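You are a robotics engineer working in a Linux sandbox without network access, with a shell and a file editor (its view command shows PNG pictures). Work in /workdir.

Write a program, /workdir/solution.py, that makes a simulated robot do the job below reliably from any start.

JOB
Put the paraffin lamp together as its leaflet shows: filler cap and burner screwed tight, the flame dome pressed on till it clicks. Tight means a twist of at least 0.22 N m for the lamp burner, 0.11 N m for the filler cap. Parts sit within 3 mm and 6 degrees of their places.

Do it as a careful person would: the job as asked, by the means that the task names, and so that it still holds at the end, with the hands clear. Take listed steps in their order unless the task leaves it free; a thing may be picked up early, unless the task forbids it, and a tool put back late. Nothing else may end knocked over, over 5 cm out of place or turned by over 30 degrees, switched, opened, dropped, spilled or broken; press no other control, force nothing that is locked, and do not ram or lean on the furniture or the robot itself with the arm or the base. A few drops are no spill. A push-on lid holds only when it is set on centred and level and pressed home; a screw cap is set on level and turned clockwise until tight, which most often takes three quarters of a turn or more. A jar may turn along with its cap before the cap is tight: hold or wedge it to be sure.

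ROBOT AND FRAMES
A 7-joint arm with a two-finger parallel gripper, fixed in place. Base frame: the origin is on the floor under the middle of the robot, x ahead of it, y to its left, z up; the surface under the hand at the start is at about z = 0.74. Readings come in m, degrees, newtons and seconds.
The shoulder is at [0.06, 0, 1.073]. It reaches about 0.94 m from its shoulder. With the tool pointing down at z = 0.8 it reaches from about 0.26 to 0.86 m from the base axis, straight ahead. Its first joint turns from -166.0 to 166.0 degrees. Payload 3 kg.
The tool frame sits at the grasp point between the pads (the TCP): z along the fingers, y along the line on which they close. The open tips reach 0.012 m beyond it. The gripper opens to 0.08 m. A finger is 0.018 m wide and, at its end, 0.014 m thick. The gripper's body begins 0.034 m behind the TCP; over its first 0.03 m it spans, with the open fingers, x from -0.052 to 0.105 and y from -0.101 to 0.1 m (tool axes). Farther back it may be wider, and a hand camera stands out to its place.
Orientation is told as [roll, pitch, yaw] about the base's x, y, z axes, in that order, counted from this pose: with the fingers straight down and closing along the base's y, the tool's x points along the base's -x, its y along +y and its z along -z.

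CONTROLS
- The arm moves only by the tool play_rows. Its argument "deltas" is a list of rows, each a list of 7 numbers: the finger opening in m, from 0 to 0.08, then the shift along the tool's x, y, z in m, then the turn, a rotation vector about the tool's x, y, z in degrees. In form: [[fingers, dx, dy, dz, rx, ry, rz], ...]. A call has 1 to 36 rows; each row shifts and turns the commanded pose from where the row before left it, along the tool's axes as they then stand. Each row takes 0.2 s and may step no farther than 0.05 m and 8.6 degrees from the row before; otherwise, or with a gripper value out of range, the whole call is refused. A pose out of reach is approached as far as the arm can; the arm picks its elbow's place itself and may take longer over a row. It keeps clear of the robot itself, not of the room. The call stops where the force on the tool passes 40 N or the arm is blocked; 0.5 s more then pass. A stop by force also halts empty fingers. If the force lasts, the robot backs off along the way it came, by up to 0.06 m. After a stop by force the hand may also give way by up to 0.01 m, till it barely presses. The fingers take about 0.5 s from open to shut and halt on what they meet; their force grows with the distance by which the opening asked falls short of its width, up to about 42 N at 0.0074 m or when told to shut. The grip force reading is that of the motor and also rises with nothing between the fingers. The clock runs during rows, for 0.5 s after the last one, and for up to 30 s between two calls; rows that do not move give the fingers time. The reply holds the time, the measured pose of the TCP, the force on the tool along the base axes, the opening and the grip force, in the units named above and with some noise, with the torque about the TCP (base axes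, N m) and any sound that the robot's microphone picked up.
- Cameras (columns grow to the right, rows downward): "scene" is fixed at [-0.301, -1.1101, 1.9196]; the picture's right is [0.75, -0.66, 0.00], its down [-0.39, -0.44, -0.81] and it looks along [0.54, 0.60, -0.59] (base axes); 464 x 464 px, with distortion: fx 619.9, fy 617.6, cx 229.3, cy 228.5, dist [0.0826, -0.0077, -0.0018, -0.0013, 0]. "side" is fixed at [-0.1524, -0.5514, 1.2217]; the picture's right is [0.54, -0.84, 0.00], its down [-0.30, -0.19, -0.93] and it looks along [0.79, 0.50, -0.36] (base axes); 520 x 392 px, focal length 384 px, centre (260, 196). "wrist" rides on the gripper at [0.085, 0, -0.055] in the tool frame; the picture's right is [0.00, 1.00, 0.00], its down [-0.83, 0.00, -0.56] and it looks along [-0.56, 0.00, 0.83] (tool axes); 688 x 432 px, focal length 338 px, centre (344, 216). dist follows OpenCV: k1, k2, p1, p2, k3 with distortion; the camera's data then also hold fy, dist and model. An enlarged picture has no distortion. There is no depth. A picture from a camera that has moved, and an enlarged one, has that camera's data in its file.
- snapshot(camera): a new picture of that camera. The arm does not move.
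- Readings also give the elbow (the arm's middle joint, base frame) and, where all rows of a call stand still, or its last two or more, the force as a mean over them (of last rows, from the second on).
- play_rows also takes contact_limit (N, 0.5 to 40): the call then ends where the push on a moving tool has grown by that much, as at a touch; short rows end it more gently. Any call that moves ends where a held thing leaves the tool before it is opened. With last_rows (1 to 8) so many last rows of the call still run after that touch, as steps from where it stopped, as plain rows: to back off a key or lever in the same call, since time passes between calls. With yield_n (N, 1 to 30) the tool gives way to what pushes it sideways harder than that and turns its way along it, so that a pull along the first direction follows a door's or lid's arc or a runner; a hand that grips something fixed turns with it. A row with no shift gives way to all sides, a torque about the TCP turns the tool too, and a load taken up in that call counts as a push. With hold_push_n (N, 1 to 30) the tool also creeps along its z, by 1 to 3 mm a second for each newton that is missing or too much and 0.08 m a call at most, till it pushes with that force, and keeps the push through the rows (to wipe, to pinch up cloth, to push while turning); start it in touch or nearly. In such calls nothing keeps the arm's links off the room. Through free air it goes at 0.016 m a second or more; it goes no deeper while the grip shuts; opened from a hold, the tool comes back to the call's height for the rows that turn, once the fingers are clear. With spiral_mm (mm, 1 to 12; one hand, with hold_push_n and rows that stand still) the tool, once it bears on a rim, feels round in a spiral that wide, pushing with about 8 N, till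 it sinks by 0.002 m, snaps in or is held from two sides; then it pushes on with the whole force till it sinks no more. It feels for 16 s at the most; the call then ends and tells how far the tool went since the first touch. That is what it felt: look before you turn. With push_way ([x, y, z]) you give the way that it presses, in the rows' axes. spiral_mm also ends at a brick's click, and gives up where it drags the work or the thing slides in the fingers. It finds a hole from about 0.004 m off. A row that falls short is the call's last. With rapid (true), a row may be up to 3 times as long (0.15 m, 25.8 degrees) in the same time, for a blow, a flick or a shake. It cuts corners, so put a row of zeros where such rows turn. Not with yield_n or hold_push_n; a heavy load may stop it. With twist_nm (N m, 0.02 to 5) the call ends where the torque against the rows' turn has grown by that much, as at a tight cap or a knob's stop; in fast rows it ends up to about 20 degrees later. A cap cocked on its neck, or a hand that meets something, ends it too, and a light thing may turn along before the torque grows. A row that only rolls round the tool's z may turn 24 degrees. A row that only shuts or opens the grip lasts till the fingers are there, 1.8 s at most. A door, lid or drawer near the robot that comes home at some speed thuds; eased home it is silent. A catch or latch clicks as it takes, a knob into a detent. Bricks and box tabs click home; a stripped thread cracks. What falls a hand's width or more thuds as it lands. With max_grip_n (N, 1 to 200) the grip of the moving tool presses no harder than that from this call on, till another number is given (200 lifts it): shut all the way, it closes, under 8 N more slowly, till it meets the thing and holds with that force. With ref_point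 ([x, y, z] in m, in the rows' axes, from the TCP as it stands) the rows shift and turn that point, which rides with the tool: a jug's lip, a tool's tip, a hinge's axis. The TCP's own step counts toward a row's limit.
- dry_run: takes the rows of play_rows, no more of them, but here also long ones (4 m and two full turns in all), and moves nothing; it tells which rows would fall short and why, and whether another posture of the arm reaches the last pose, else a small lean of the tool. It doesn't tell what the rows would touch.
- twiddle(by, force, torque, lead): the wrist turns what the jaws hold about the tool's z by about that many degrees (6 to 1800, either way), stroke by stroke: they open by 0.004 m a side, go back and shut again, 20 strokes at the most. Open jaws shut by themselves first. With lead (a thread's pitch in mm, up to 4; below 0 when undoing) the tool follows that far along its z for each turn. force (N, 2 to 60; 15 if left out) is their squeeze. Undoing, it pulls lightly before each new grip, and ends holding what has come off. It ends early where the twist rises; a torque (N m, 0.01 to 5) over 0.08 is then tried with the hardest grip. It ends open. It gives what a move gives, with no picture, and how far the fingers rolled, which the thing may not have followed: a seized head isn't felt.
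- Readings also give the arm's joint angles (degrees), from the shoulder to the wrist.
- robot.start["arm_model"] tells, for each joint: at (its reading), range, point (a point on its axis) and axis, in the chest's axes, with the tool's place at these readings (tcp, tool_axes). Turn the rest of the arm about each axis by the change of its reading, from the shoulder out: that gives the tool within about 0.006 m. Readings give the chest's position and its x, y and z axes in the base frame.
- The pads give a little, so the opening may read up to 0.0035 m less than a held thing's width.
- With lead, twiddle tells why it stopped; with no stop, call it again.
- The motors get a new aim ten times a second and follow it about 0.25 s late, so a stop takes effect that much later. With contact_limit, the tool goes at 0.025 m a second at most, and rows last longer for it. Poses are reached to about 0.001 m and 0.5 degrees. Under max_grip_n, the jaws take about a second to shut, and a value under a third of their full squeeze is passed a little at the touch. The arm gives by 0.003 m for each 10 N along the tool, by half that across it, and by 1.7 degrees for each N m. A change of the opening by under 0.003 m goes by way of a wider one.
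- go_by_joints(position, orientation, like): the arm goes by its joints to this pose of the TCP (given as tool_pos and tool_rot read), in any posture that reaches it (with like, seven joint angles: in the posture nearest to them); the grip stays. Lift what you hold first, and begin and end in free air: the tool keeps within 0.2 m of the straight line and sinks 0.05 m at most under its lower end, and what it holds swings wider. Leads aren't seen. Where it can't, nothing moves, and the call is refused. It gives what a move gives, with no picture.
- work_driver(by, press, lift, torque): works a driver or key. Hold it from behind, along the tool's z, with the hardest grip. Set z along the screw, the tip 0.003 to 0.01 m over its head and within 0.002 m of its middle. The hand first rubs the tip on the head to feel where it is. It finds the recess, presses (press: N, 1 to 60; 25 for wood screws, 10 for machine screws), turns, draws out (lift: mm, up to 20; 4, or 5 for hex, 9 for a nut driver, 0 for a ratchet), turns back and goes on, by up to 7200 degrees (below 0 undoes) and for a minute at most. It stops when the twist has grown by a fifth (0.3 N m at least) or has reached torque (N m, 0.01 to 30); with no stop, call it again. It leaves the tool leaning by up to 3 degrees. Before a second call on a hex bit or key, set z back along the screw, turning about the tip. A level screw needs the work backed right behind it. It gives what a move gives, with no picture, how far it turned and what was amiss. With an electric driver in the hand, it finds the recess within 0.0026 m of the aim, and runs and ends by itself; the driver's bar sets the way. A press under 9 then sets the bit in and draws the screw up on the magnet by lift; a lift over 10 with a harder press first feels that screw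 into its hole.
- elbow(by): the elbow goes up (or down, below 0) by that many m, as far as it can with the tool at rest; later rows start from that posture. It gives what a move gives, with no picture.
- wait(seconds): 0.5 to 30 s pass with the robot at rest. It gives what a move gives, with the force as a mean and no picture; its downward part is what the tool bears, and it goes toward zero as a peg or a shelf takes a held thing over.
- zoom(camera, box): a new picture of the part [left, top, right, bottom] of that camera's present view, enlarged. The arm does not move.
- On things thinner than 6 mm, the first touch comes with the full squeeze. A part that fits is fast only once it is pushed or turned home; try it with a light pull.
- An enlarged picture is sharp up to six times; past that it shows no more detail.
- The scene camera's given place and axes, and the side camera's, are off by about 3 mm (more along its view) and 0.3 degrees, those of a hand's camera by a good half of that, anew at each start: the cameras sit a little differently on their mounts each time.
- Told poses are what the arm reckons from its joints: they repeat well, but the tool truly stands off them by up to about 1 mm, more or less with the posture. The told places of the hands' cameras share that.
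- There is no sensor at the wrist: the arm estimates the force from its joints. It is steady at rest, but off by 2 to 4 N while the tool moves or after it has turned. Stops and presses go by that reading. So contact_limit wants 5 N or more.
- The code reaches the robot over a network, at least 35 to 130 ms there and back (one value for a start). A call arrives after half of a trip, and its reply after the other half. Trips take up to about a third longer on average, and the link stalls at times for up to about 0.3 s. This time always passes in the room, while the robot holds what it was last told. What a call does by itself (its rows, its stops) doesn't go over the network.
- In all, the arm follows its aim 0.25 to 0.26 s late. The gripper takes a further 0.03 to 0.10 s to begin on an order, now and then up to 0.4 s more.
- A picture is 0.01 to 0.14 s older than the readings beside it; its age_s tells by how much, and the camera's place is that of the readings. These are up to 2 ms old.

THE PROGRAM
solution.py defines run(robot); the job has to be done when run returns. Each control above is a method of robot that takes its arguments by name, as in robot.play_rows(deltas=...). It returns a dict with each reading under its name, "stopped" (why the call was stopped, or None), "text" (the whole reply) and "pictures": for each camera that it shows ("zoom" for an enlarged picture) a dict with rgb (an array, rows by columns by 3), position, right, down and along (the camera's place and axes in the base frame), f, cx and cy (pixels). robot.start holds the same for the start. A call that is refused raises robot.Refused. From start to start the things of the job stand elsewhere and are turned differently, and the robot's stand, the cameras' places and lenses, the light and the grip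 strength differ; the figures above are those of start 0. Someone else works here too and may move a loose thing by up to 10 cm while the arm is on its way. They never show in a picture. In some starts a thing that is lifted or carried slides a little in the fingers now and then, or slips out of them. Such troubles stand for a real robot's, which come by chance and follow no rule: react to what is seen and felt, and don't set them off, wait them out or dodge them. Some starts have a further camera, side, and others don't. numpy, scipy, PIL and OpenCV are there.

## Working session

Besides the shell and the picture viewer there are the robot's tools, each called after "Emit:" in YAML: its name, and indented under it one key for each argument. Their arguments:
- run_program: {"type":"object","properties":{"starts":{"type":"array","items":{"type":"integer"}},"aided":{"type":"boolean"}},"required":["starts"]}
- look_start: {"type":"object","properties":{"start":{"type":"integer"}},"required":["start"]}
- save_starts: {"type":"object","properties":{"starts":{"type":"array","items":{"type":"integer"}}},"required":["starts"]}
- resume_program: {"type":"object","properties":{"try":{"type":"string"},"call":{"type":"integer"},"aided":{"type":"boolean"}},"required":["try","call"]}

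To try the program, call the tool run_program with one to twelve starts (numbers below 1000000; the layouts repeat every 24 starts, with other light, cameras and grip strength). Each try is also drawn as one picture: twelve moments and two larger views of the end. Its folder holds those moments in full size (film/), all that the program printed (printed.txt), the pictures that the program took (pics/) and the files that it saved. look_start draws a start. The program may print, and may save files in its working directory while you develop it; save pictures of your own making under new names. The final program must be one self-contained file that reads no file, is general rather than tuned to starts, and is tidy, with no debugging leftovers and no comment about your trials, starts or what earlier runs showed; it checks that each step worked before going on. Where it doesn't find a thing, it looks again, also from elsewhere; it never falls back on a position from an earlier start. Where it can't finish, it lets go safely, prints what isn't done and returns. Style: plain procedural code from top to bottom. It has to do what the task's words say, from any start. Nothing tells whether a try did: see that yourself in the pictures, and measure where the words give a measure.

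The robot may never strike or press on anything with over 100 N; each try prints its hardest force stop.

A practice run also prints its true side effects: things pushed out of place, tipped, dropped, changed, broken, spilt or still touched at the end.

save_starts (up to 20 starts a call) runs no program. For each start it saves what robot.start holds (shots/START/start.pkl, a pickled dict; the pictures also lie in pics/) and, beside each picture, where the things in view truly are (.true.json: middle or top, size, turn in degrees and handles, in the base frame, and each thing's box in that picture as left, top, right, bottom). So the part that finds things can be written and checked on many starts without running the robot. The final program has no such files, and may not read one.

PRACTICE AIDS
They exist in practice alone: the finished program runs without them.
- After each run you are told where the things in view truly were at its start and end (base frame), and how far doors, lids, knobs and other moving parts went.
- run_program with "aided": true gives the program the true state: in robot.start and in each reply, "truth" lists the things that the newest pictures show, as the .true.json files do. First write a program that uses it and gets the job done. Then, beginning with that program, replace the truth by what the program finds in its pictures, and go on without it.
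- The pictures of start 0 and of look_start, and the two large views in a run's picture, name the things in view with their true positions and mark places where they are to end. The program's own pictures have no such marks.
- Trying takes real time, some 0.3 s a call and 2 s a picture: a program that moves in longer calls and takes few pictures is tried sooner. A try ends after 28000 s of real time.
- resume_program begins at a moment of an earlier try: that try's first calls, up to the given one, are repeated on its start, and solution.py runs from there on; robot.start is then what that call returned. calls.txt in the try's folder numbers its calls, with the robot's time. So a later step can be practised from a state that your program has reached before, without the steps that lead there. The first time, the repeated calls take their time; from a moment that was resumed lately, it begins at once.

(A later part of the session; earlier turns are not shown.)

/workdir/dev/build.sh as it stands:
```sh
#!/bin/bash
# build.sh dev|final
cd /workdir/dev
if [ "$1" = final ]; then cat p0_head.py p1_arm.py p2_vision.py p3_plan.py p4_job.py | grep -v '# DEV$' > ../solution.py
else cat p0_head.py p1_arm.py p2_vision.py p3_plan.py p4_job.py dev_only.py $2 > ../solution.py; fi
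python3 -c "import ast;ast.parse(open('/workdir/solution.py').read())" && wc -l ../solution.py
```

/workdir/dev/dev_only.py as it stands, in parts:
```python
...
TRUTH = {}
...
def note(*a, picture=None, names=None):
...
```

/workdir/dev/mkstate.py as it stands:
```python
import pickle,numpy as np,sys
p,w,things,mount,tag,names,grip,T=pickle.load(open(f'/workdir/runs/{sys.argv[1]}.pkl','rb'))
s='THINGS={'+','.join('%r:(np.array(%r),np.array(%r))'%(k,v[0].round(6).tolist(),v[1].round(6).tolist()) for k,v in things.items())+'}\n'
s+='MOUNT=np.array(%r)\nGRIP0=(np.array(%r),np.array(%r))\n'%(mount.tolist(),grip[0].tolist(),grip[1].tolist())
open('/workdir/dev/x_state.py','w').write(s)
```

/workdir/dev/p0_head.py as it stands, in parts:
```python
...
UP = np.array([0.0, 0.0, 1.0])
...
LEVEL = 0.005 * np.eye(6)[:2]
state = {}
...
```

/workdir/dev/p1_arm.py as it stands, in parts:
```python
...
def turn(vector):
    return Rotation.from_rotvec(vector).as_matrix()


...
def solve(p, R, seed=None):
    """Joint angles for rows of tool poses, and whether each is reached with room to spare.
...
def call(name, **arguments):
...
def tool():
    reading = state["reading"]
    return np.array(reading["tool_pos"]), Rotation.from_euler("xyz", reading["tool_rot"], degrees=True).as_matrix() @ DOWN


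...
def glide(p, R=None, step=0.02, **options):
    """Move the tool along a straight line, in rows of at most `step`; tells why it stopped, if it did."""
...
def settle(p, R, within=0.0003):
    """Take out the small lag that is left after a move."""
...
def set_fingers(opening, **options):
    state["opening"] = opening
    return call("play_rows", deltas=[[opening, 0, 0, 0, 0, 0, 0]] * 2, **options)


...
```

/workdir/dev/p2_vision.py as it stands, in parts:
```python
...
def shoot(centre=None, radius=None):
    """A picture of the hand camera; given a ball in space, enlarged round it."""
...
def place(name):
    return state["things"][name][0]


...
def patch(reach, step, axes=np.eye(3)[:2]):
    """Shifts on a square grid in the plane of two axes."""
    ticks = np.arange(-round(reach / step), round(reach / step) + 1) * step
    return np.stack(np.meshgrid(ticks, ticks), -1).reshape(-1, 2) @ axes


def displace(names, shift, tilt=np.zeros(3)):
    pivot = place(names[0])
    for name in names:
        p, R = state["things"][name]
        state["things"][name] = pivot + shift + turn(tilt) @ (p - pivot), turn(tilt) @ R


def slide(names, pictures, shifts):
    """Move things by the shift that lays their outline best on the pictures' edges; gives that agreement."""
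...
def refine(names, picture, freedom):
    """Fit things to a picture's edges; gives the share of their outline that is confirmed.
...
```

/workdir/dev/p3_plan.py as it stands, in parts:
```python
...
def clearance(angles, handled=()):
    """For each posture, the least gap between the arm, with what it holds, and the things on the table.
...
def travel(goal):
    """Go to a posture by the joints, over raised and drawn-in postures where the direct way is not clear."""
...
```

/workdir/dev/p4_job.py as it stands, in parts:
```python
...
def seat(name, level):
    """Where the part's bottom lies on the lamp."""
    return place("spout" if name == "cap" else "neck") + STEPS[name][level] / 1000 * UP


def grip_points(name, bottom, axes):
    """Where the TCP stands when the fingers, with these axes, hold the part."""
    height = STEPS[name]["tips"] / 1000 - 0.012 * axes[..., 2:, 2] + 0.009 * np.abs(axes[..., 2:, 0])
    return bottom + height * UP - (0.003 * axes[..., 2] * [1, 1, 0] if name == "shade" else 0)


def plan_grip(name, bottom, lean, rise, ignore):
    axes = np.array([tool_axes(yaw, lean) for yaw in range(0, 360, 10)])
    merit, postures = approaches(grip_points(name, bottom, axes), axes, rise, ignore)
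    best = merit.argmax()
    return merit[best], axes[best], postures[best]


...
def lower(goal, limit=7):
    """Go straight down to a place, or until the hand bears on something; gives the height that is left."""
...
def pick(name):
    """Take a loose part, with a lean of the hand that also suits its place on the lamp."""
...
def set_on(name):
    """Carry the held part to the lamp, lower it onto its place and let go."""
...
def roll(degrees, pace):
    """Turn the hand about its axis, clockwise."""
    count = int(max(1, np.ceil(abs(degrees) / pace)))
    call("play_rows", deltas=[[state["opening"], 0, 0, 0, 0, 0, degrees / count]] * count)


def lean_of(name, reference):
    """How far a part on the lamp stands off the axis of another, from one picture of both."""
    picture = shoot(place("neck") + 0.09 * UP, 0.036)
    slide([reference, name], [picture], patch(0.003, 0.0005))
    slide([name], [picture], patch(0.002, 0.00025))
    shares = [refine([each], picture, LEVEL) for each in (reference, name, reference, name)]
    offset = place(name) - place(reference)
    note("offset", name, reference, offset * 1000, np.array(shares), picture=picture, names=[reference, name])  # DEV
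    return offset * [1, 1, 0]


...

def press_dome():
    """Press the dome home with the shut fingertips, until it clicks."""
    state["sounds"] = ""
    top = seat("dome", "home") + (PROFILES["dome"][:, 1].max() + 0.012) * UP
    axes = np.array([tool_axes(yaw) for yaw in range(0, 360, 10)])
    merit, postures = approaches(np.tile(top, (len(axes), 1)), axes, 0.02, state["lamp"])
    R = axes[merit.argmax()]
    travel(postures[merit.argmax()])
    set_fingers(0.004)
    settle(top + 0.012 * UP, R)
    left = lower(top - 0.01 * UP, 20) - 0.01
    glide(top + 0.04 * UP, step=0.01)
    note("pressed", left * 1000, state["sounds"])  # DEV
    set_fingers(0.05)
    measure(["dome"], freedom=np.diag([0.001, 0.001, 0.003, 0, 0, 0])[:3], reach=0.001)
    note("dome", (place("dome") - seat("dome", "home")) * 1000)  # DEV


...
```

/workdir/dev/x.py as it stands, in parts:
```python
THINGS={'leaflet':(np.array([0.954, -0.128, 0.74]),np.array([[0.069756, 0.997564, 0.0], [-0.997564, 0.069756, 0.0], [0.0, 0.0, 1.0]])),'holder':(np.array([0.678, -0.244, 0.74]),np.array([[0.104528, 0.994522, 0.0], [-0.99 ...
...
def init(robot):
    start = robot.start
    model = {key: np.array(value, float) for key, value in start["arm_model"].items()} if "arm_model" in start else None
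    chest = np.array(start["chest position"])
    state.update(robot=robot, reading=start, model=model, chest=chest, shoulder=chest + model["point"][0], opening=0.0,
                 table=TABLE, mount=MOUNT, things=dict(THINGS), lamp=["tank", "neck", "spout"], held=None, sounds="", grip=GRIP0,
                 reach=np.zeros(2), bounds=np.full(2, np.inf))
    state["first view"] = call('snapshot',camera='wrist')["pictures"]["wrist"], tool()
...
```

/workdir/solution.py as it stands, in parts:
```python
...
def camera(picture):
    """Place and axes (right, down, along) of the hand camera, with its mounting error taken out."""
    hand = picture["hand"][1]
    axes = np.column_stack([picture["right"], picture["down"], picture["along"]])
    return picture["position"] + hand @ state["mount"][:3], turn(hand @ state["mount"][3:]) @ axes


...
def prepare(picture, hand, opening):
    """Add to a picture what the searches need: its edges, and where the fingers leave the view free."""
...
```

View /workdir/tmp/a.png

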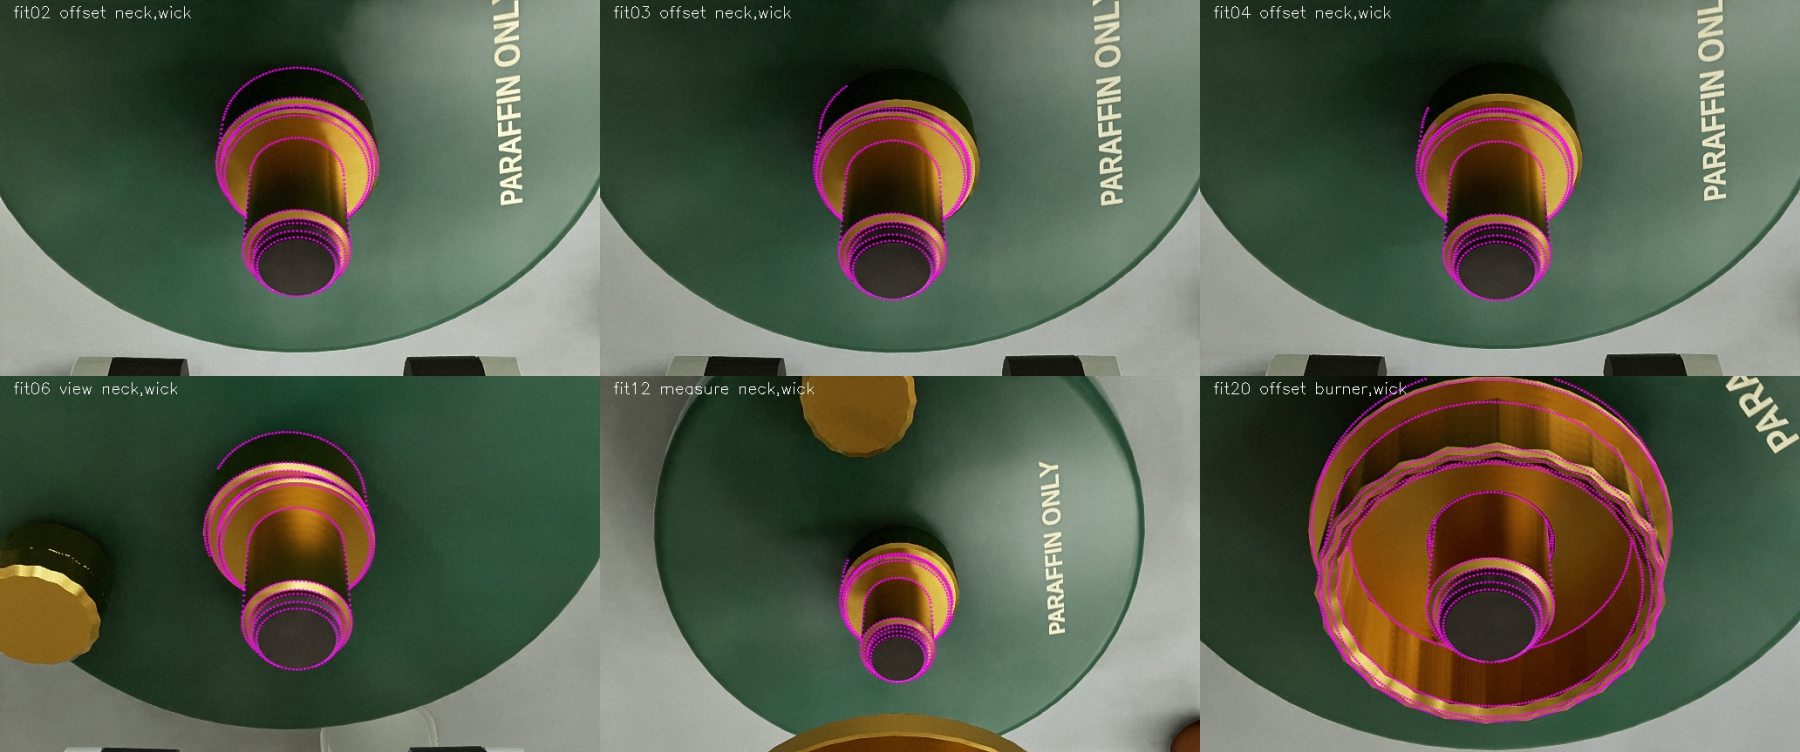

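```bash
cd /workdir
python3 - <<'E'
s=open('dev/p4_job.py').read()
a=s.index('def lean_of'); b=s.index('def press_dome')
new='''def wick_offset():
    """How far the wick tube stands off the burner's axis, from one picture of both."""
    picture = shoot(place("burner") + 0.025 * UP, 0.034)
    slide(["burner", "wick"], [picture], patch(0.003, 0.0005))
    for name in ("burner", "wick"):
        slide([name], [picture], patch(0.0015, 0.00025))
    shares = [refine([name], picture, LEVEL) for name in ("burner", "wick")]
    offset = (place("wick") - place("burner")) * [1, 1, 0]
    note("offset", offset * 1000, np.array(shares), picture=picture, names=["burner", "wick"])  # DEV
    return offset


def centre_wick():
    """Shift the wick tube onto the axis of the slackened burner."""
    R = tool()[1]
    p = place("wick") + (0.0745 + 0.012) * UP
    set_fingers(0.03)
    glide(p + 0.006 * UP, R)
    settle(p + 0.006 * UP, R)
    lower(p)
    settle(p, R)
    note("wick grip", set_fingers(0.0)["width"])  # DEV
    for _ in range(10):
        offset = wick_offset()
        if np.linalg.norm(offset) < 0.0002:
            break
        glide(tool()[0] - 0.6 * offset)
    set_fingers(0.03)
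    wick_offset()  # DEV
    glide(p + 0.03 * UP, step=0.01)
    wick_offset()  # DEV


def plan_strokes(name):
    """The tool's axes and the posture at the start of the widest free roll round a part, and that roll."""
    _, R, posture = plan_grip(name, place(name), 0, 0.04, state["lamp"])
    p = grip_points(name, seat(name, "home"), R)
    rolls = np.arange(-195, 66, 5)
    postures = np.tile(solve(p, R, posture)[0], (len(rolls), 1))
    postures[:, 6] = rolls
    free = clearance(postures, state["lamp"]) > 0.012
    runs = [run for run in np.split(rolls, np.flatnonzero(np.diff(free)) + 1) if free[rolls == run[0]]]
    first, last = max(runs, key=len)[[0, -1]]
    span = min(last - first, 240)
    R = R @ turn(np.radians((first + last - span) / 2 - posture[6]) * UP)
    posture[6] = (first + last - span) / 2
    note("strokes", name, first, last)  # DEV
    return R, posture, float(span)


def descend(p, R):
    """Bring the open fingers down round a part."""
    glide(p + 0.015 * UP, R)
    settle(p + 0.015 * UP, R)
    lower(p)
    settle(p, R)


'''
s=s[:a]+new+s[b:]
open('dev/p4_job.py','w').write(s)
E
python3 dev/mkstate.py 016_start5/fit17
cat > dev/x1.py <<'E'
def tw(by,R):
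    state['opening']=.066; set_fingers(.066)
    descend(grip_points('burner',place('burner'),R),R)
    r=call('twiddle',by=by,force=15,torque=.31,lead=2 if by>0 else -2)
    call('snapshot',camera='wrist'); note('tw',r['fingers rolled'],r['strokes'],r['stopped'],r['width'],r['tool_pos'],r['tool_rot'],[TRUTH[k]['yaw'] for k in('lamp burner','lamp tank','wick tube')])
def run(robot):
    init(robot); state.update(table=THINGS['tank'][0][2],lamp=['tank','neck','spout','cap','wick','burner'],opening=.066)
    state['things']['wick']=seat('wick','rest'),np.eye(3); state['things']['burner']=seat('burner','home'),np.eye(3)
    wick_offset(); note([TRUTH[k]['yaw'] for k in('lamp burner','lamp tank','wick tube')])
    R0,q,span=plan_strokes('burner'); R=R0@turn(np.radians(120)*UP); q[6]+=120; travel(q)
    tw(-120,R); set_fingers(.066); glide(tool()[0]+.04*UP)
    displace(['burner'],.00055*UP); wick_offset()
    centre_wick()
    tw(200,tool()[1]); set_fingers(0.); roll(48,4); set_fingers(.066); glide(tool()[0]+.04*UP)
    displace(['burner'],-.00055*UP); wick_offset(); note([TRUTH[k]['yaw'] for k in('lamp burner','lamp tank','wick tube')])
    pick('dome'); set_on('dome'); call('wait',seconds=3); press_dome(); call('wait',seconds=5)
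E
cat dev/x_state.py dev/x_lib.py dev/x1.py > dev/x.py; dev/build.sh dev x.py
```

```text
1083 ../solution.py
```

Emit:
resume_program:
  try: "016_start5"
  call: 458
  aided: true

```text
start 5: the program ran to its end; ended at 730 s after 143 calls; force stops 0; side effects: none; picture: runs/024_start5/film.png
truly, at the start (base frame, m): lamp tank middle [0.673, 0.029, 0.78], turned 1.0 degrees; wick tube middle [0.57, -0.257, 0.78], turned 51.0 degrees; shade ring middle [0.472, 0.142, 0.746], turned 143.0 degrees; lamp chimney middle [0.686, 0.182, 0.807], turned 99.0 degrees; lamp shade middle [0.739, 0.387, 0.782], turned -171.0 degrees; filler cap middle [0.6, -0.091, 0.749], turned -82.0 degrees; lamp burner middle [0.687, -0.285, 0.799], turned -84.0 degrees; flame dome middle [0.53, -0.1, 0.757], turned 71.0 degrees
truly, at the end (base frame, m): lamp tank middle [0.674, 0.028, 0.78], turned -6.0 degrees; wick tube middle [0.675, 0.028, 0.809], turned 75.0 degrees; shade ring middle [0.472, 0.142, 0.746], turned 143.0 degrees; lamp chimney middle [0.686, 0.182, 0.807], turned 99.0 degrees; lamp shade middle [0.739, 0.387, 0.782], turned -171.0 degrees; filler cap middle [0.728, 0.022, 0.816], turned -78.0 degrees; lamp burner middle [0.674, 0.028, 0.826], turned -77.0 degrees; flame dome middle [0.674, 0.028, 0.844], turned 80.0 degrees; wooden wick holder middle [0.682, -0.245, 0.768], turned -84.0 degrees; lamp leaflet middle [0.953, -0.129, 0.873], turned -87.0 degrees
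```

```bash
cd /workdir && grep -v "travel" runs/024_start5/log.txt | cut -c1-170
```

```text
2 t548 offset [0.821 0.063 -0] [0.657 0.75] fit01
2 t548 (-69 1 82)
2 t548 strokes burner -195 65
11 t562 lower [-0.239 0 -0.543] (0.3 -0.6 2.7) None
17 t578 tw -22 2 the twist at the wrist rose to the torque asked for 0.0678 (0.674 0.0301 0.84) (0 0.2 93.3) (-68 2 83)
20 t580 offset [0.808 0.734 -0] [0.803 0.764] fit02
27 t587 lower [-1.1 -0.148 0.157] (-0.1 1.1 1.9) None
32 t591 wick grip 0.0176
33 t591 offset [0.771 0.807 -0] [0.82 0.667] fit03
35 t592 offset [0.768 0.804 -0] [0.834 0.645] fit04
37 t594 offset [0.758 0.824 -0] [0.84 0.641] fit05
39 t595 offset [0.767 0.779 -0] [0.834 0.634] fit06
41 t596 offset [0.741 0.799 -0] [0.836 0.648] fit07
43 t597 offset [0.755 0.779 -0] [0.837 0.644] fit08
45 t598 offset [0.761 0.784 -0] [0.836 0.636] fit09
47 t599 offset [0.748 0.791 -0] [0.827 0.673] fit10
49 t600 offset [0.75 0.795 -0] [0.826 0.673] fit11
51 t601 offset [0.756 0.772 -0] [0.84 0.686] fit12
54 t604 offset [0.809 0.767 -0] [0.82 0.778] fit13
56 t606 offset [0.835 0.722 -0] [0.802 0.778] fit14
63 t613 lower [-0.271 -0.122 0.307] (0.4 1 -1.1) None
69 t635 tw 200 3 None 0.0673 (0.673 0.0265 0.843) (0 0 -111) (-76 -5 76)
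74 t642 offset [0.7 -0.065 -0] [0.774 0.77] fit15
74 t642 (-77 -6 75)
75 t644 pick dome ((1.39 0)) [-11.9 15.3 -0 141 -0 23.8 78.1]
83 t656 measure (dome) 0.786 0.901 [-0.64 -0.669 0] err[0.4 0.3] fit16
89 t664 lower [0.44 -0.431 -0.043] (-0.5 1.4 2.1) None
94 t668 grip dome 0.0342 27.2 [-0.46 0.069 0.057]
95 t668 inhand dome 0.345 0.935 [0.214 0.888 -0.166] [-0.042 -0.016 0] fit17
103 t677 inhand dome 0.325 0.934 [-0.396 1.08 -0.479] [-0.056 0.015 -0] fit18
104 t677 measure (burner) 0.63 0.57 [-0.384 -0.386 0] err[0.6 0.1] fit19
110 t683 lower [-0.184 0.456 -0.699] (-1.2 -0.8 0.8) None
121 t696 HEARD snap play_rows
121 t696 lower [-1.5 -0.1 3.7] (-4.3 -3.1 2.2) snap
121 t696 set dome -1.3 err[0.2 0.5]
122 t697 HEARD pop play_rows
124 t699 measure (dome) 0.67 0.895 [-1.24 0.354 -0.088] err[0.5 1. ] fit20
124 t699 placed dome [-1.24 0.354 -0.088] [-0.066 0.087]
139 t722 lower [-0.7 -0.3 11.8] (0.1 0.2 1.6) None
140 t723 pressed 1.76 
142 t725 measure (dome) 0.617 0.893 [0.257 -0.162 -0.115] err[0.7 0.9] fit21
142 t725 dome [-0.979 0.193 1.3]
```

```bash
cd /workdir && cat > dev/x1.py <<'E'
def yaws(tag=''):
    call('snapshot',camera='wrist'); note(tag,[TRUTH[k]['yaw'] for k in('lamp burner','lamp tank','wick tube')],TRUTH['lamp tank']['centre'])
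def hold(R):
    set_fingers(.066); descend(grip_points('burner',place('burner'),R),R)
def run(robot):
    init(robot); state.update(table=THINGS['tank'][0][2],lamp=['tank','neck','spout','cap','wick','burner'],opening=.066)
    state['things']['wick']=seat('wick','rest'),np.eye(3); state['things']['burner']=seat('burner','home'),np.eye(3)
    wick_offset(); yaws()
    R0,q,span=plan_strokes('burner'); R=R0@turn(np.radians(120)*UP); q[6]+=120; travel(q)
    hold(R); set_fingers(0.); call('play_rows',deltas=[[0,0,0,.002,0,0,0]]); roll(-100,6); yaws('undone'); call('play_rows',deltas=[[0,0,0,-.002,0,0,0]]); set_fingers(.066); glide(tool()[0]+.04*UP)
    displace(['burner'],.0005*UP); wick_offset()
    centre_wick()
    hold(tool()[1]); r=call('twiddle',by=200,force=15,torque=.31,lead=2); yaws(str((r['fingers rolled'],r['stopped'])))
    set_fingers(0.); roll(32,4); set_fingers(.066); glide(tool()[0]+.04*UP)
    displace(['burner'],-.0005*UP); wick_offset(); yaws()
    pick('dome'); set_on('dome'); call('wait',seconds=3); press_dome(); call('wait',seconds=5)
E
cat dev/x_state.py dev/x_lib.py dev/x1.py > dev/x.py; dev/build.sh dev x.py
```

```text
1083 ../solution.py
```

Emit:
resume_program:
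  try: "016_start5"
  call: 458
  aided: true

```text
start 5: the program ran to its end; ended at 702 s after 135 calls; force stops 0; side effects: none; picture: runs/025_start5/film.png
truly, at the start (base frame, m): lamp tank middle [0.673, 0.029, 0.78], turned 1.0 degrees; wick tube middle [0.57, -0.257, 0.78], turned 51.0 degrees; shade ring middle [0.472, 0.142, 0.746], turned 143.0 degrees; lamp chimney middle [0.686, 0.182, 0.807], turned 99.0 degrees; lamp shade middle [0.739, 0.387, 0.782], turned -171.0 degrees; filler cap middle [0.6, -0.091, 0.749], turned -82.0 degrees; lamp burner middle [0.687, -0.285, 0.799], turned -84.0 degrees; flame dome middle [0.53, -0.1, 0.757], turned 71.0 degrees
truly, at the end (base frame, m): lamp tank middle [0.675, 0.03, 0.78], turned 0.0 degrees; wick tube middle [0.675, 0.031, 0.809], turned 81.0 degrees; shade ring middle [0.472, 0.142, 0.746], turned 143.0 degrees; lamp chimney middle [0.686, 0.182, 0.807], turned 99.0 degrees; lamp shade middle [0.739, 0.387, 0.782], turned -171.0 degrees; filler cap middle [0.73, 0.03, 0.816], turned -72.0 degrees; lamp burner middle [0.675, 0.03, 0.826], turned -69.0 degrees; flame dome middle [0.675, 0.03, 0.844], turned 82.0 degrees; wooden wick holder middle [0.682, -0.245, 0.768], turned -84.0 degrees; lamp leaflet middle [0.953, -0.129, 0.873], turned -87.0 degrees
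```

```bash
cd /workdir && grep -v "travel" runs/025_start5/log.txt | cut -c1-170
```

```text
2 t548 offset [0.606 0.071 -0] [0.685 0.791] fit01
3 t548  (-69 1 82) (0.675 0.03 0.78)
3 t548 strokes burner -195 65
8 t558 lower [0.034 0.163 -0.143] (-1 0.4 0.3) None
16 t567 undone (29 1 82) (0.675 0.03 0.78)
20 t571 offset [0.613 0.19 -0] [0.722 0.722] fit02
27 t578 lower [-0.061 0.308 0.157] (-0.3 -0.6 0.1) None
32 t582 wick grip 0.0174
33 t582 offset [0.661 0.338 -0] [0.823 0.597] fit03
35 t583 offset [-0.149 -0.435 -0] [0.834 0.614] fit04
37 t584 offset [-0.021 -0.347 -0] [0.825 0.587] fit05
39 t585 offset [-0.074 0.653 -0] [0.769 0.589] fit06
41 t586 offset [0.004 0.548 -0] [0.776 0.579] fit07
43 t587 offset [0.009 0.553 -0] [0.781 0.593] fit08
45 t588 offset [0.01 -0.955 -0] [0.798 0.59] fit09
47 t590 offset [0.055 0.597 -0] [0.776 0.558] fit10
49 t591 offset [0.034 0.455 -0] [0.789 0.587] fit11
51 t592 offset [0.083 -1 -0] [0.813 0.573] fit12
54 t594 offset [0.025 0.5 -0] [0.756 0.682] fit13
56 t595 offset [0.141 0.404 -0] [0.766 0.751] fit14
61 t602 lower [-0.287 -0.546 0.141] (-0.7 0.7 2) None
67 t620 (94.0, 'the twist at the wrist rose to the torque asked for') (-65 0 82) (0.675 0.03 0.78)
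72 t626 offset [0.462 0.593 -0] [0.73 0.742] fit15
73 t626  (-69 0 81) (0.674 0.03 0.78)
74 t628 pick dome ((1.47 0)) [-11.9 15.3 -0 141 -0 23.8 -102]
77 t631 measure (dome) 0.665 0.874 [-0.613 -0.799 0] err[0.4 0.2] fit16
83 t639 lower [0.413 0.099 0.357] (0.2 0 2.2) None
88 t643 grip dome 0.0342 26.7 [0.013 -0.101 0.457]
89 t643 inhand dome 0.32 0.926 [0.444 -0.948 -0.662] [0.181 -0.16 -0.001] fit17
97 t651 inhand dome 0.398 0.938 [0.285 -0.785 -0.601] [0.173 -0.199 -0] fit18
98 t651 measure (burner) 0.614 0.598 [-0.036 0.219 0] err[1.1 0.2] fit19
104 t658 lower [0.038 0.821 0.3] (1.1 0.1 0.3) None
113 t668 lower [-0.4 -0.4 4.6] (-0.7 0.4 0.5) None
113 t668 set dome -0.4 err[-0.4  0. ]
116 t671 measure (dome) 0.63 0.884 [-0.98 0.514 1.26] err[ 1.1 -0.2] fit20
116 t671 placed dome [-0.98 0.514 1.26] [-0.007 -0.176]
124 t684 HEARD snap play_rows
131 t694 lower [0.4 -0.1 11.8] (-0.2 1.1 2.4) None
132 t695 pressed 1.76 snap
134 t696 measure (dome) 0.409 0.886 [0.59 -0.451 -1.15] err[ 0.7 -0.7] fit21
134 t696 dome [-0.4 0.1 1.6]
```

```bash
cd /workdir && cat > dev/x1.py <<'E'
def run(robot):
    init(robot); rng=np.random.default_rng(0); w=.066
    p0,R=tool(); cmd=np.zeros(3)
    for mode in ('direct','detour3','detour10','slow'):
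        err=[]
        for k in range(24):
            d=rng.uniform(-.0005,.0005,3)*[1,1,0]-cmd*.3; cmd+=d
            if mode=='direct': rows=[[w,*(d@R),0,0,0]]
            elif mode=='slow': rows=[[w,*((d+.01*UP)@R),0,0,0]]+[[w,*((-.002*UP)@R),0,0,0]]*5
            else:
                h=.003 if mode=='detour3' else .01
                rows=[[w,*((d+h*UP)@R),0,0,0],[w,0,0,0,0,0,0],[w,*((-h*UP)@R),0,0,0]]
            call('play_rows',deltas=rows); err.append((tool()[0]-p0-cmd)*1000)
            if k<10 and mode in('direct',): print(mode,(cmd*1000).round(2),((tool()[0]-p0)*1000).round(1),state['reading']['tool_rot'])
        err=np.array(err); print(mode,'mean',err.mean(0).round(2),'sd',err.std(0).round(2))
E
cat dev/x_state.py dev/x_lib.py dev/x1.py > dev/x.py; dev/build.sh dev x.py
```

```text
1082 ../solution.py
```

Emit:
resume_program:
  try: "016_start5"
  call: 458

```text
start 5: the program ran to its end; ended at 668 s after 97 calls; force stops 0; side effects: none; picture: runs/026_start5/film.png
truly, at the start (base frame, m): lamp tank middle [0.673, 0.029, 0.78], turned 1.0 degrees; wick tube middle [0.57, -0.257, 0.78], turned 51.0 degrees; shade ring middle [0.472, 0.142, 0.746], turned 143.0 degrees; lamp chimney middle [0.686, 0.182, 0.807], turned 99.0 degrees; lamp shade middle [0.739, 0.387, 0.782], turned -171.0 degrees; filler cap middle [0.6, -0.091, 0.749], turned -82.0 degrees; lamp burner middle [0.687, -0.285, 0.799], turned -84.0 degrees; flame dome middle [0.53, -0.1, 0.757], turned 71.0 degrees
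truly, at the end (base frame, m): lamp tank middle [0.675, 0.03, 0.78], turned 1.0 degrees; wick tube middle [0.675, 0.03, 0.809], turned 82.0 degrees; shade ring middle [0.472, 0.142, 0.746], turned 143.0 degrees; lamp chimney middle [0.686, 0.182, 0.807], turned 99.0 degrees; lamp shade middle [0.739, 0.387, 0.782], turned -171.0 degrees; filler cap middle [0.73, 0.031, 0.816], turned -71.0 degrees; lamp burner middle [0.675, 0.03, 0.826], turned -69.0 degrees; flame dome middle [0.53, -0.1, 0.757], turned 71.0 degrees; wooden wick holder middle [0.682, -0.245, 0.768], turned -84.0 degrees; lamp leaflet middle [0.953, -0.129, 0.873], turned -87.0 degrees
direct [ 0.14 -0.23  0.  ] [ 0.   0.1 -0.3] [0.2, 0.0, 172.5]
direct [-0.39  0.15  0.  ] [ 0.   0.1 -0.2] [0.2, 0.0, 172.5]
direct [-0.16  0.34  0.  ] [ 0.   0.1 -0.2] [0.2, 0.0, 172.5]
direct [0.32 0.55 0.  ] [ 0.9  0.6 -0.2] [0.2, 0.0, 172.5]
direct [ 0.58 -0.08  0.  ] [ 0.8  0.5 -0.1] [0.2, 0.0, 172.5]
direct [0.08 0.31 0.  ] [ 0.8  0.5 -0.1] [0.2, 0.0, 172.5]
direct [-0.14  0.14  0.  ] [-0.2 -0.3 -0.3] [0.2, 0.0, 172.5]
direct [-0.48  0.27  0.  ] [-0.7  0.6 -0.3] [0.2, 0.0, 172.5]
direct [-0.22  0.07  0.  ] [-0.6  0.6 -0.2] [0.2, 0.0, 172.5]
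direct [0.33 0.23 0.  ] [ 0.2 -0.3 -0.5] [0.2, 0.0, 172.5]
direct mean [ 0.06 -0.08 -0.37] sd [0.31 0.37 0.16]
detour3 mean [ 0.19 -0.16 -0.46] sd [0.23 0.26 0.26]
detour10 mean [ 0.   -0.65 -0.45] sd [0.25 0.23 0.25]
slow mean [-0.01 -1.48 -0.56] sd [0.29 0.27 0.26]
```

```bash
cd /workdir; dev/build.sh dev >/dev/null && cat > tmp/t_wick.py <<'E'
import sys,os,pickle,glob,numpy as np
os.chdir('/workdir/tmp'); sys.path.insert(0,'/workdir')
import solution as S
np.set_printoptions(suppress=True,precision=2)
SETS={'A':['016_start5/fit17','016_start5/fit21','024_start5/fit01','025_start5/fit01','024_start5/fit02','024_start5/fit03','024_start5/fit14','024_start5/fit15','024_start5/fit19'],
'B':['022_start5/fit%d'%k for k in(17,18,19,20,21,22,26)],'C':['023_start5/fit%d'%k for k in(19,20,21,22,23,24,28)],'D':['025_start5/fit15','025_start5/fit19'],'E':['016_start0/fit17','016_start0/fit21'],'F':['013_start5/fit17','013_start5/fit21']}
_out=S.outline
def load(f):
    p,w,things,mount,tag,names,grip,T=pickle.load(open(f'/workdir/runs/{f}.pkl','rb'))
    S.state.update(things=dict(things),mount=mount); z=things['neck'][0][2]
    b=things['burner'][0]*[1,1,0]+z*S.UP
    S.state['things']['burner']=b+.071*S.UP,np.eye(3); S.state['things']['wick']=b+.0303*S.UP,np.eye(3)
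    return S.prepare(p,p['hand'],w)
def sel(f):
    def o(names,pic):
        p,n=_out(names,pic)
        if names==['burner']:
            l=(p-S.place('burner'))*1000; k=f(np.hypot(l[:,0],l[:,1]),l[:,2]); return p[k],n[k]
        return p,n
    S.outline=o
V={'all':lambda r,z:r>0,'low':lambda r,z:z<17,'flange':lambda r,z:(z<17)&(z>14)&(r>28),'hole':lambda r,z:(r<11)&(z>15),'fl+hole':lambda r,z:(z>14)&(z<17)&((r>28)|(r<11))}
if __name__=='__main__':
  for k,fs in SETS.items():
    for f in fs:
        out=f'{k} {f[:3]}{f[-2:]} '
        for v,fn in V.items():
            sel(V['all']); pic=load(f)
            if v=='all': e=S.camera(pic)[0]-S.place('burner'); out+='az%4d h%3d '%(np.degrees(np.arctan2(e[1],e[0])),e[2]*1000)
            S.slide(['burner'],[pic],S.patch(.0015,.00025)); S.slide(['wick'],[pic],S.patch(.0015,.00025)); S.refine(['wick'],pic,S.LEVEL)
            sel(fn); s=S.refine(['burner'],pic,S.LEVEL); d=(S.place('wick')-S.place('burner'))*1000
            out+='| %s %5.2f %5.2f '%(v,d[0],d[1])
        print(out)
E
python3 tmp/t_wick.py
```

```text
A 01617 az  -8 h141 | all  0.84  0.08 | low  0.62 -0.01 | flange  0.45 -0.16 | hole  0.57  0.26 | fl+hole  0.39 -0.04 
A 01621 az   0 h171 | all  0.75  0.10 | low  0.50  0.01 | flange  0.32  0.08 | hole  0.44  0.06 | fl+hole  0.34  0.08 
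A 02401 az  -8 h141 | all  0.79  0.08 | low  0.45  0.06 | flange  0.40 -0.04 | hole  0.58  0.24 | fl+hole  0.42 -0.01 
A 02501 az  -8 h141 | all  0.81  0.10 | low  0.54  0.03 | flange  0.37 -0.05 | hole  0.71  0.33 | fl+hole  0.39 -0.01 
A 02402 az -86 h124 | all  0.83  0.16 | low  0.84  0.15 | flange  0.85 -0.11 | hole  0.89  0.35 | fl+hole  0.89 -0.06 
A 02403 az -86 h100 | all  0.83  0.41 | low  0.82  0.48 | flange  0.79  0.57 | hole  0.81  0.29 | fl+hole  0.81  0.52 
A 02414 az -86 h130 | all  0.84  0.13 | low  0.89  0.17 | flange  0.86 -0.10 | hole  0.92  0.38 | fl+hole  0.90 -0.05 
A 02415 az  22 h127 | all  0.67 -0.08 | low  0.51 -0.16 | flange  0.47 -0.16 | hole  0.54 -0.02 | fl+hole  0.48 -0.14 
A 02419 az  98 h172 | all  0.82 -0.21 | low  0.85 -0.50 | flange  0.72 -0.55 | hole  1.00 -0.28 | fl+hole  0.77 -0.52 
B 02217 az -39 h141 | all  0.85  0.29 | low  0.79  0.28 | flange  0.95  0.18 | hole  0.63  0.52 | fl+hole  0.84  0.25 
B 02218 az -39 h141 | all  0.86  0.25 | low  0.84  0.21 | flange  0.95  0.17 | hole  0.64  0.53 | fl+hole  0.90  0.21 
B 02219 az 162 h153 | all  0.98  0.39 | low  1.21  0.30 | flange  1.30  0.27 | hole  1.07  0.41 | fl+hole  1.26  0.31 
B 02220 az-106 h154 | all  0.73  0.15 | low  0.80  0.12 | flange  0.76  0.05 | hole  1.01  0.41 | fl+hole  0.81  0.07 
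B 02221 az -16 h154 | all  0.79  0.20 | low  0.49  0.15 | flange  0.39  0.18 | hole  0.63  0.48 | fl+hole  0.41  0.20 
B 02222 az  71 h154 | all  0.81  0.17 | low  0.73 -0.00 | flange  0.53 -0.09 | hole  0.96  0.06 | fl+hole  0.54 -0.06 
B 02226 az -79 h171 | all  0.82  0.31 | low  0.62  0.58 | flange  0.55  0.69 | hole  0.91  0.58 | fl+hole  0.72  0.75 
C 02319 az -40 h141 | all  0.73 -0.52 | low  0.54 -0.46 | flange  0.70 -0.54 | hole  0.44 -0.25 | fl+hole  0.47 -0.43 
C 02320 az -40 h141 | all  0.70 -0.56 | low  0.61 -0.59 | flange  0.77 -0.59 | hole  0.45 -0.25 | fl+hole  0.67 -0.59 
C 02321 az 162 h153 | all  0.87 -0.51 | low  1.03 -0.59 | flange  1.12 -0.55 | hole  0.89 -0.64 | fl+hole  1.08 -0.56 
C 02322 az-107 h153 | all  0.67 -0.68 | low  0.71 -0.69 | flange  0.68 -0.75 | hole  0.92 -0.37 | fl+hole  0.73 -0.73 
C 02323 az -17 h154 | all  0.67 -0.68 | low  0.43 -0.78 | flange  0.29 -0.78 | hole  0.37 -0.61 | fl+hole  0.25 -0.68 
C 02324 az  72 h153 | all  0.68 -0.69 | low  0.62 -0.87 | flange  0.43 -0.89 | hole  0.51 -0.73 | fl+hole  0.44 -0.86 
C 02328 az -79 h171 | all  0.73 -0.64 | low  0.68 -0.68 | flange  0.76 -0.68 | hole  0.79 -0.19 | fl+hole  0.79 -0.66 
D 02515 az -98 h123 | all  0.43  0.59 | low  0.53  0.75 | flange  0.56  0.85 | hole  0.42  0.64 | fl+hole  0.54  0.81 
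D 02519 az -78 h172 | all  0.42  0.37 | low  0.39  0.31 | flange  0.42  0.30 | hole  0.37  0.73 | fl+hole  0.45  0.36 
E 01617 az  -5 h140 | all -0.51 -0.96 | low -0.71 -0.94 | flange -0.81 -0.89 | hole -0.46 -0.75 | fl+hole -0.76 -0.93 
E 01621 az -11 h171 | all -0.36 -0.91 | low -0.66 -0.84 | flange -0.74 -0.82 | hole -0.44 -0.94 | fl+hole -0.71 -0.84 
F 01317 az -43 h138 | all  1.04  0.05 | low  1.17 -0.06 | flange  1.17 -0.09 | hole  0.97  0.10 | fl+hole  1.12 -0.04 
F 01321 az -79 h169 | all  0.90  0.10 | low  0.91  0.04 | flange  0.89  0.05 | hole  0.91  0.19 | fl+hole  0.89  0.07 
```

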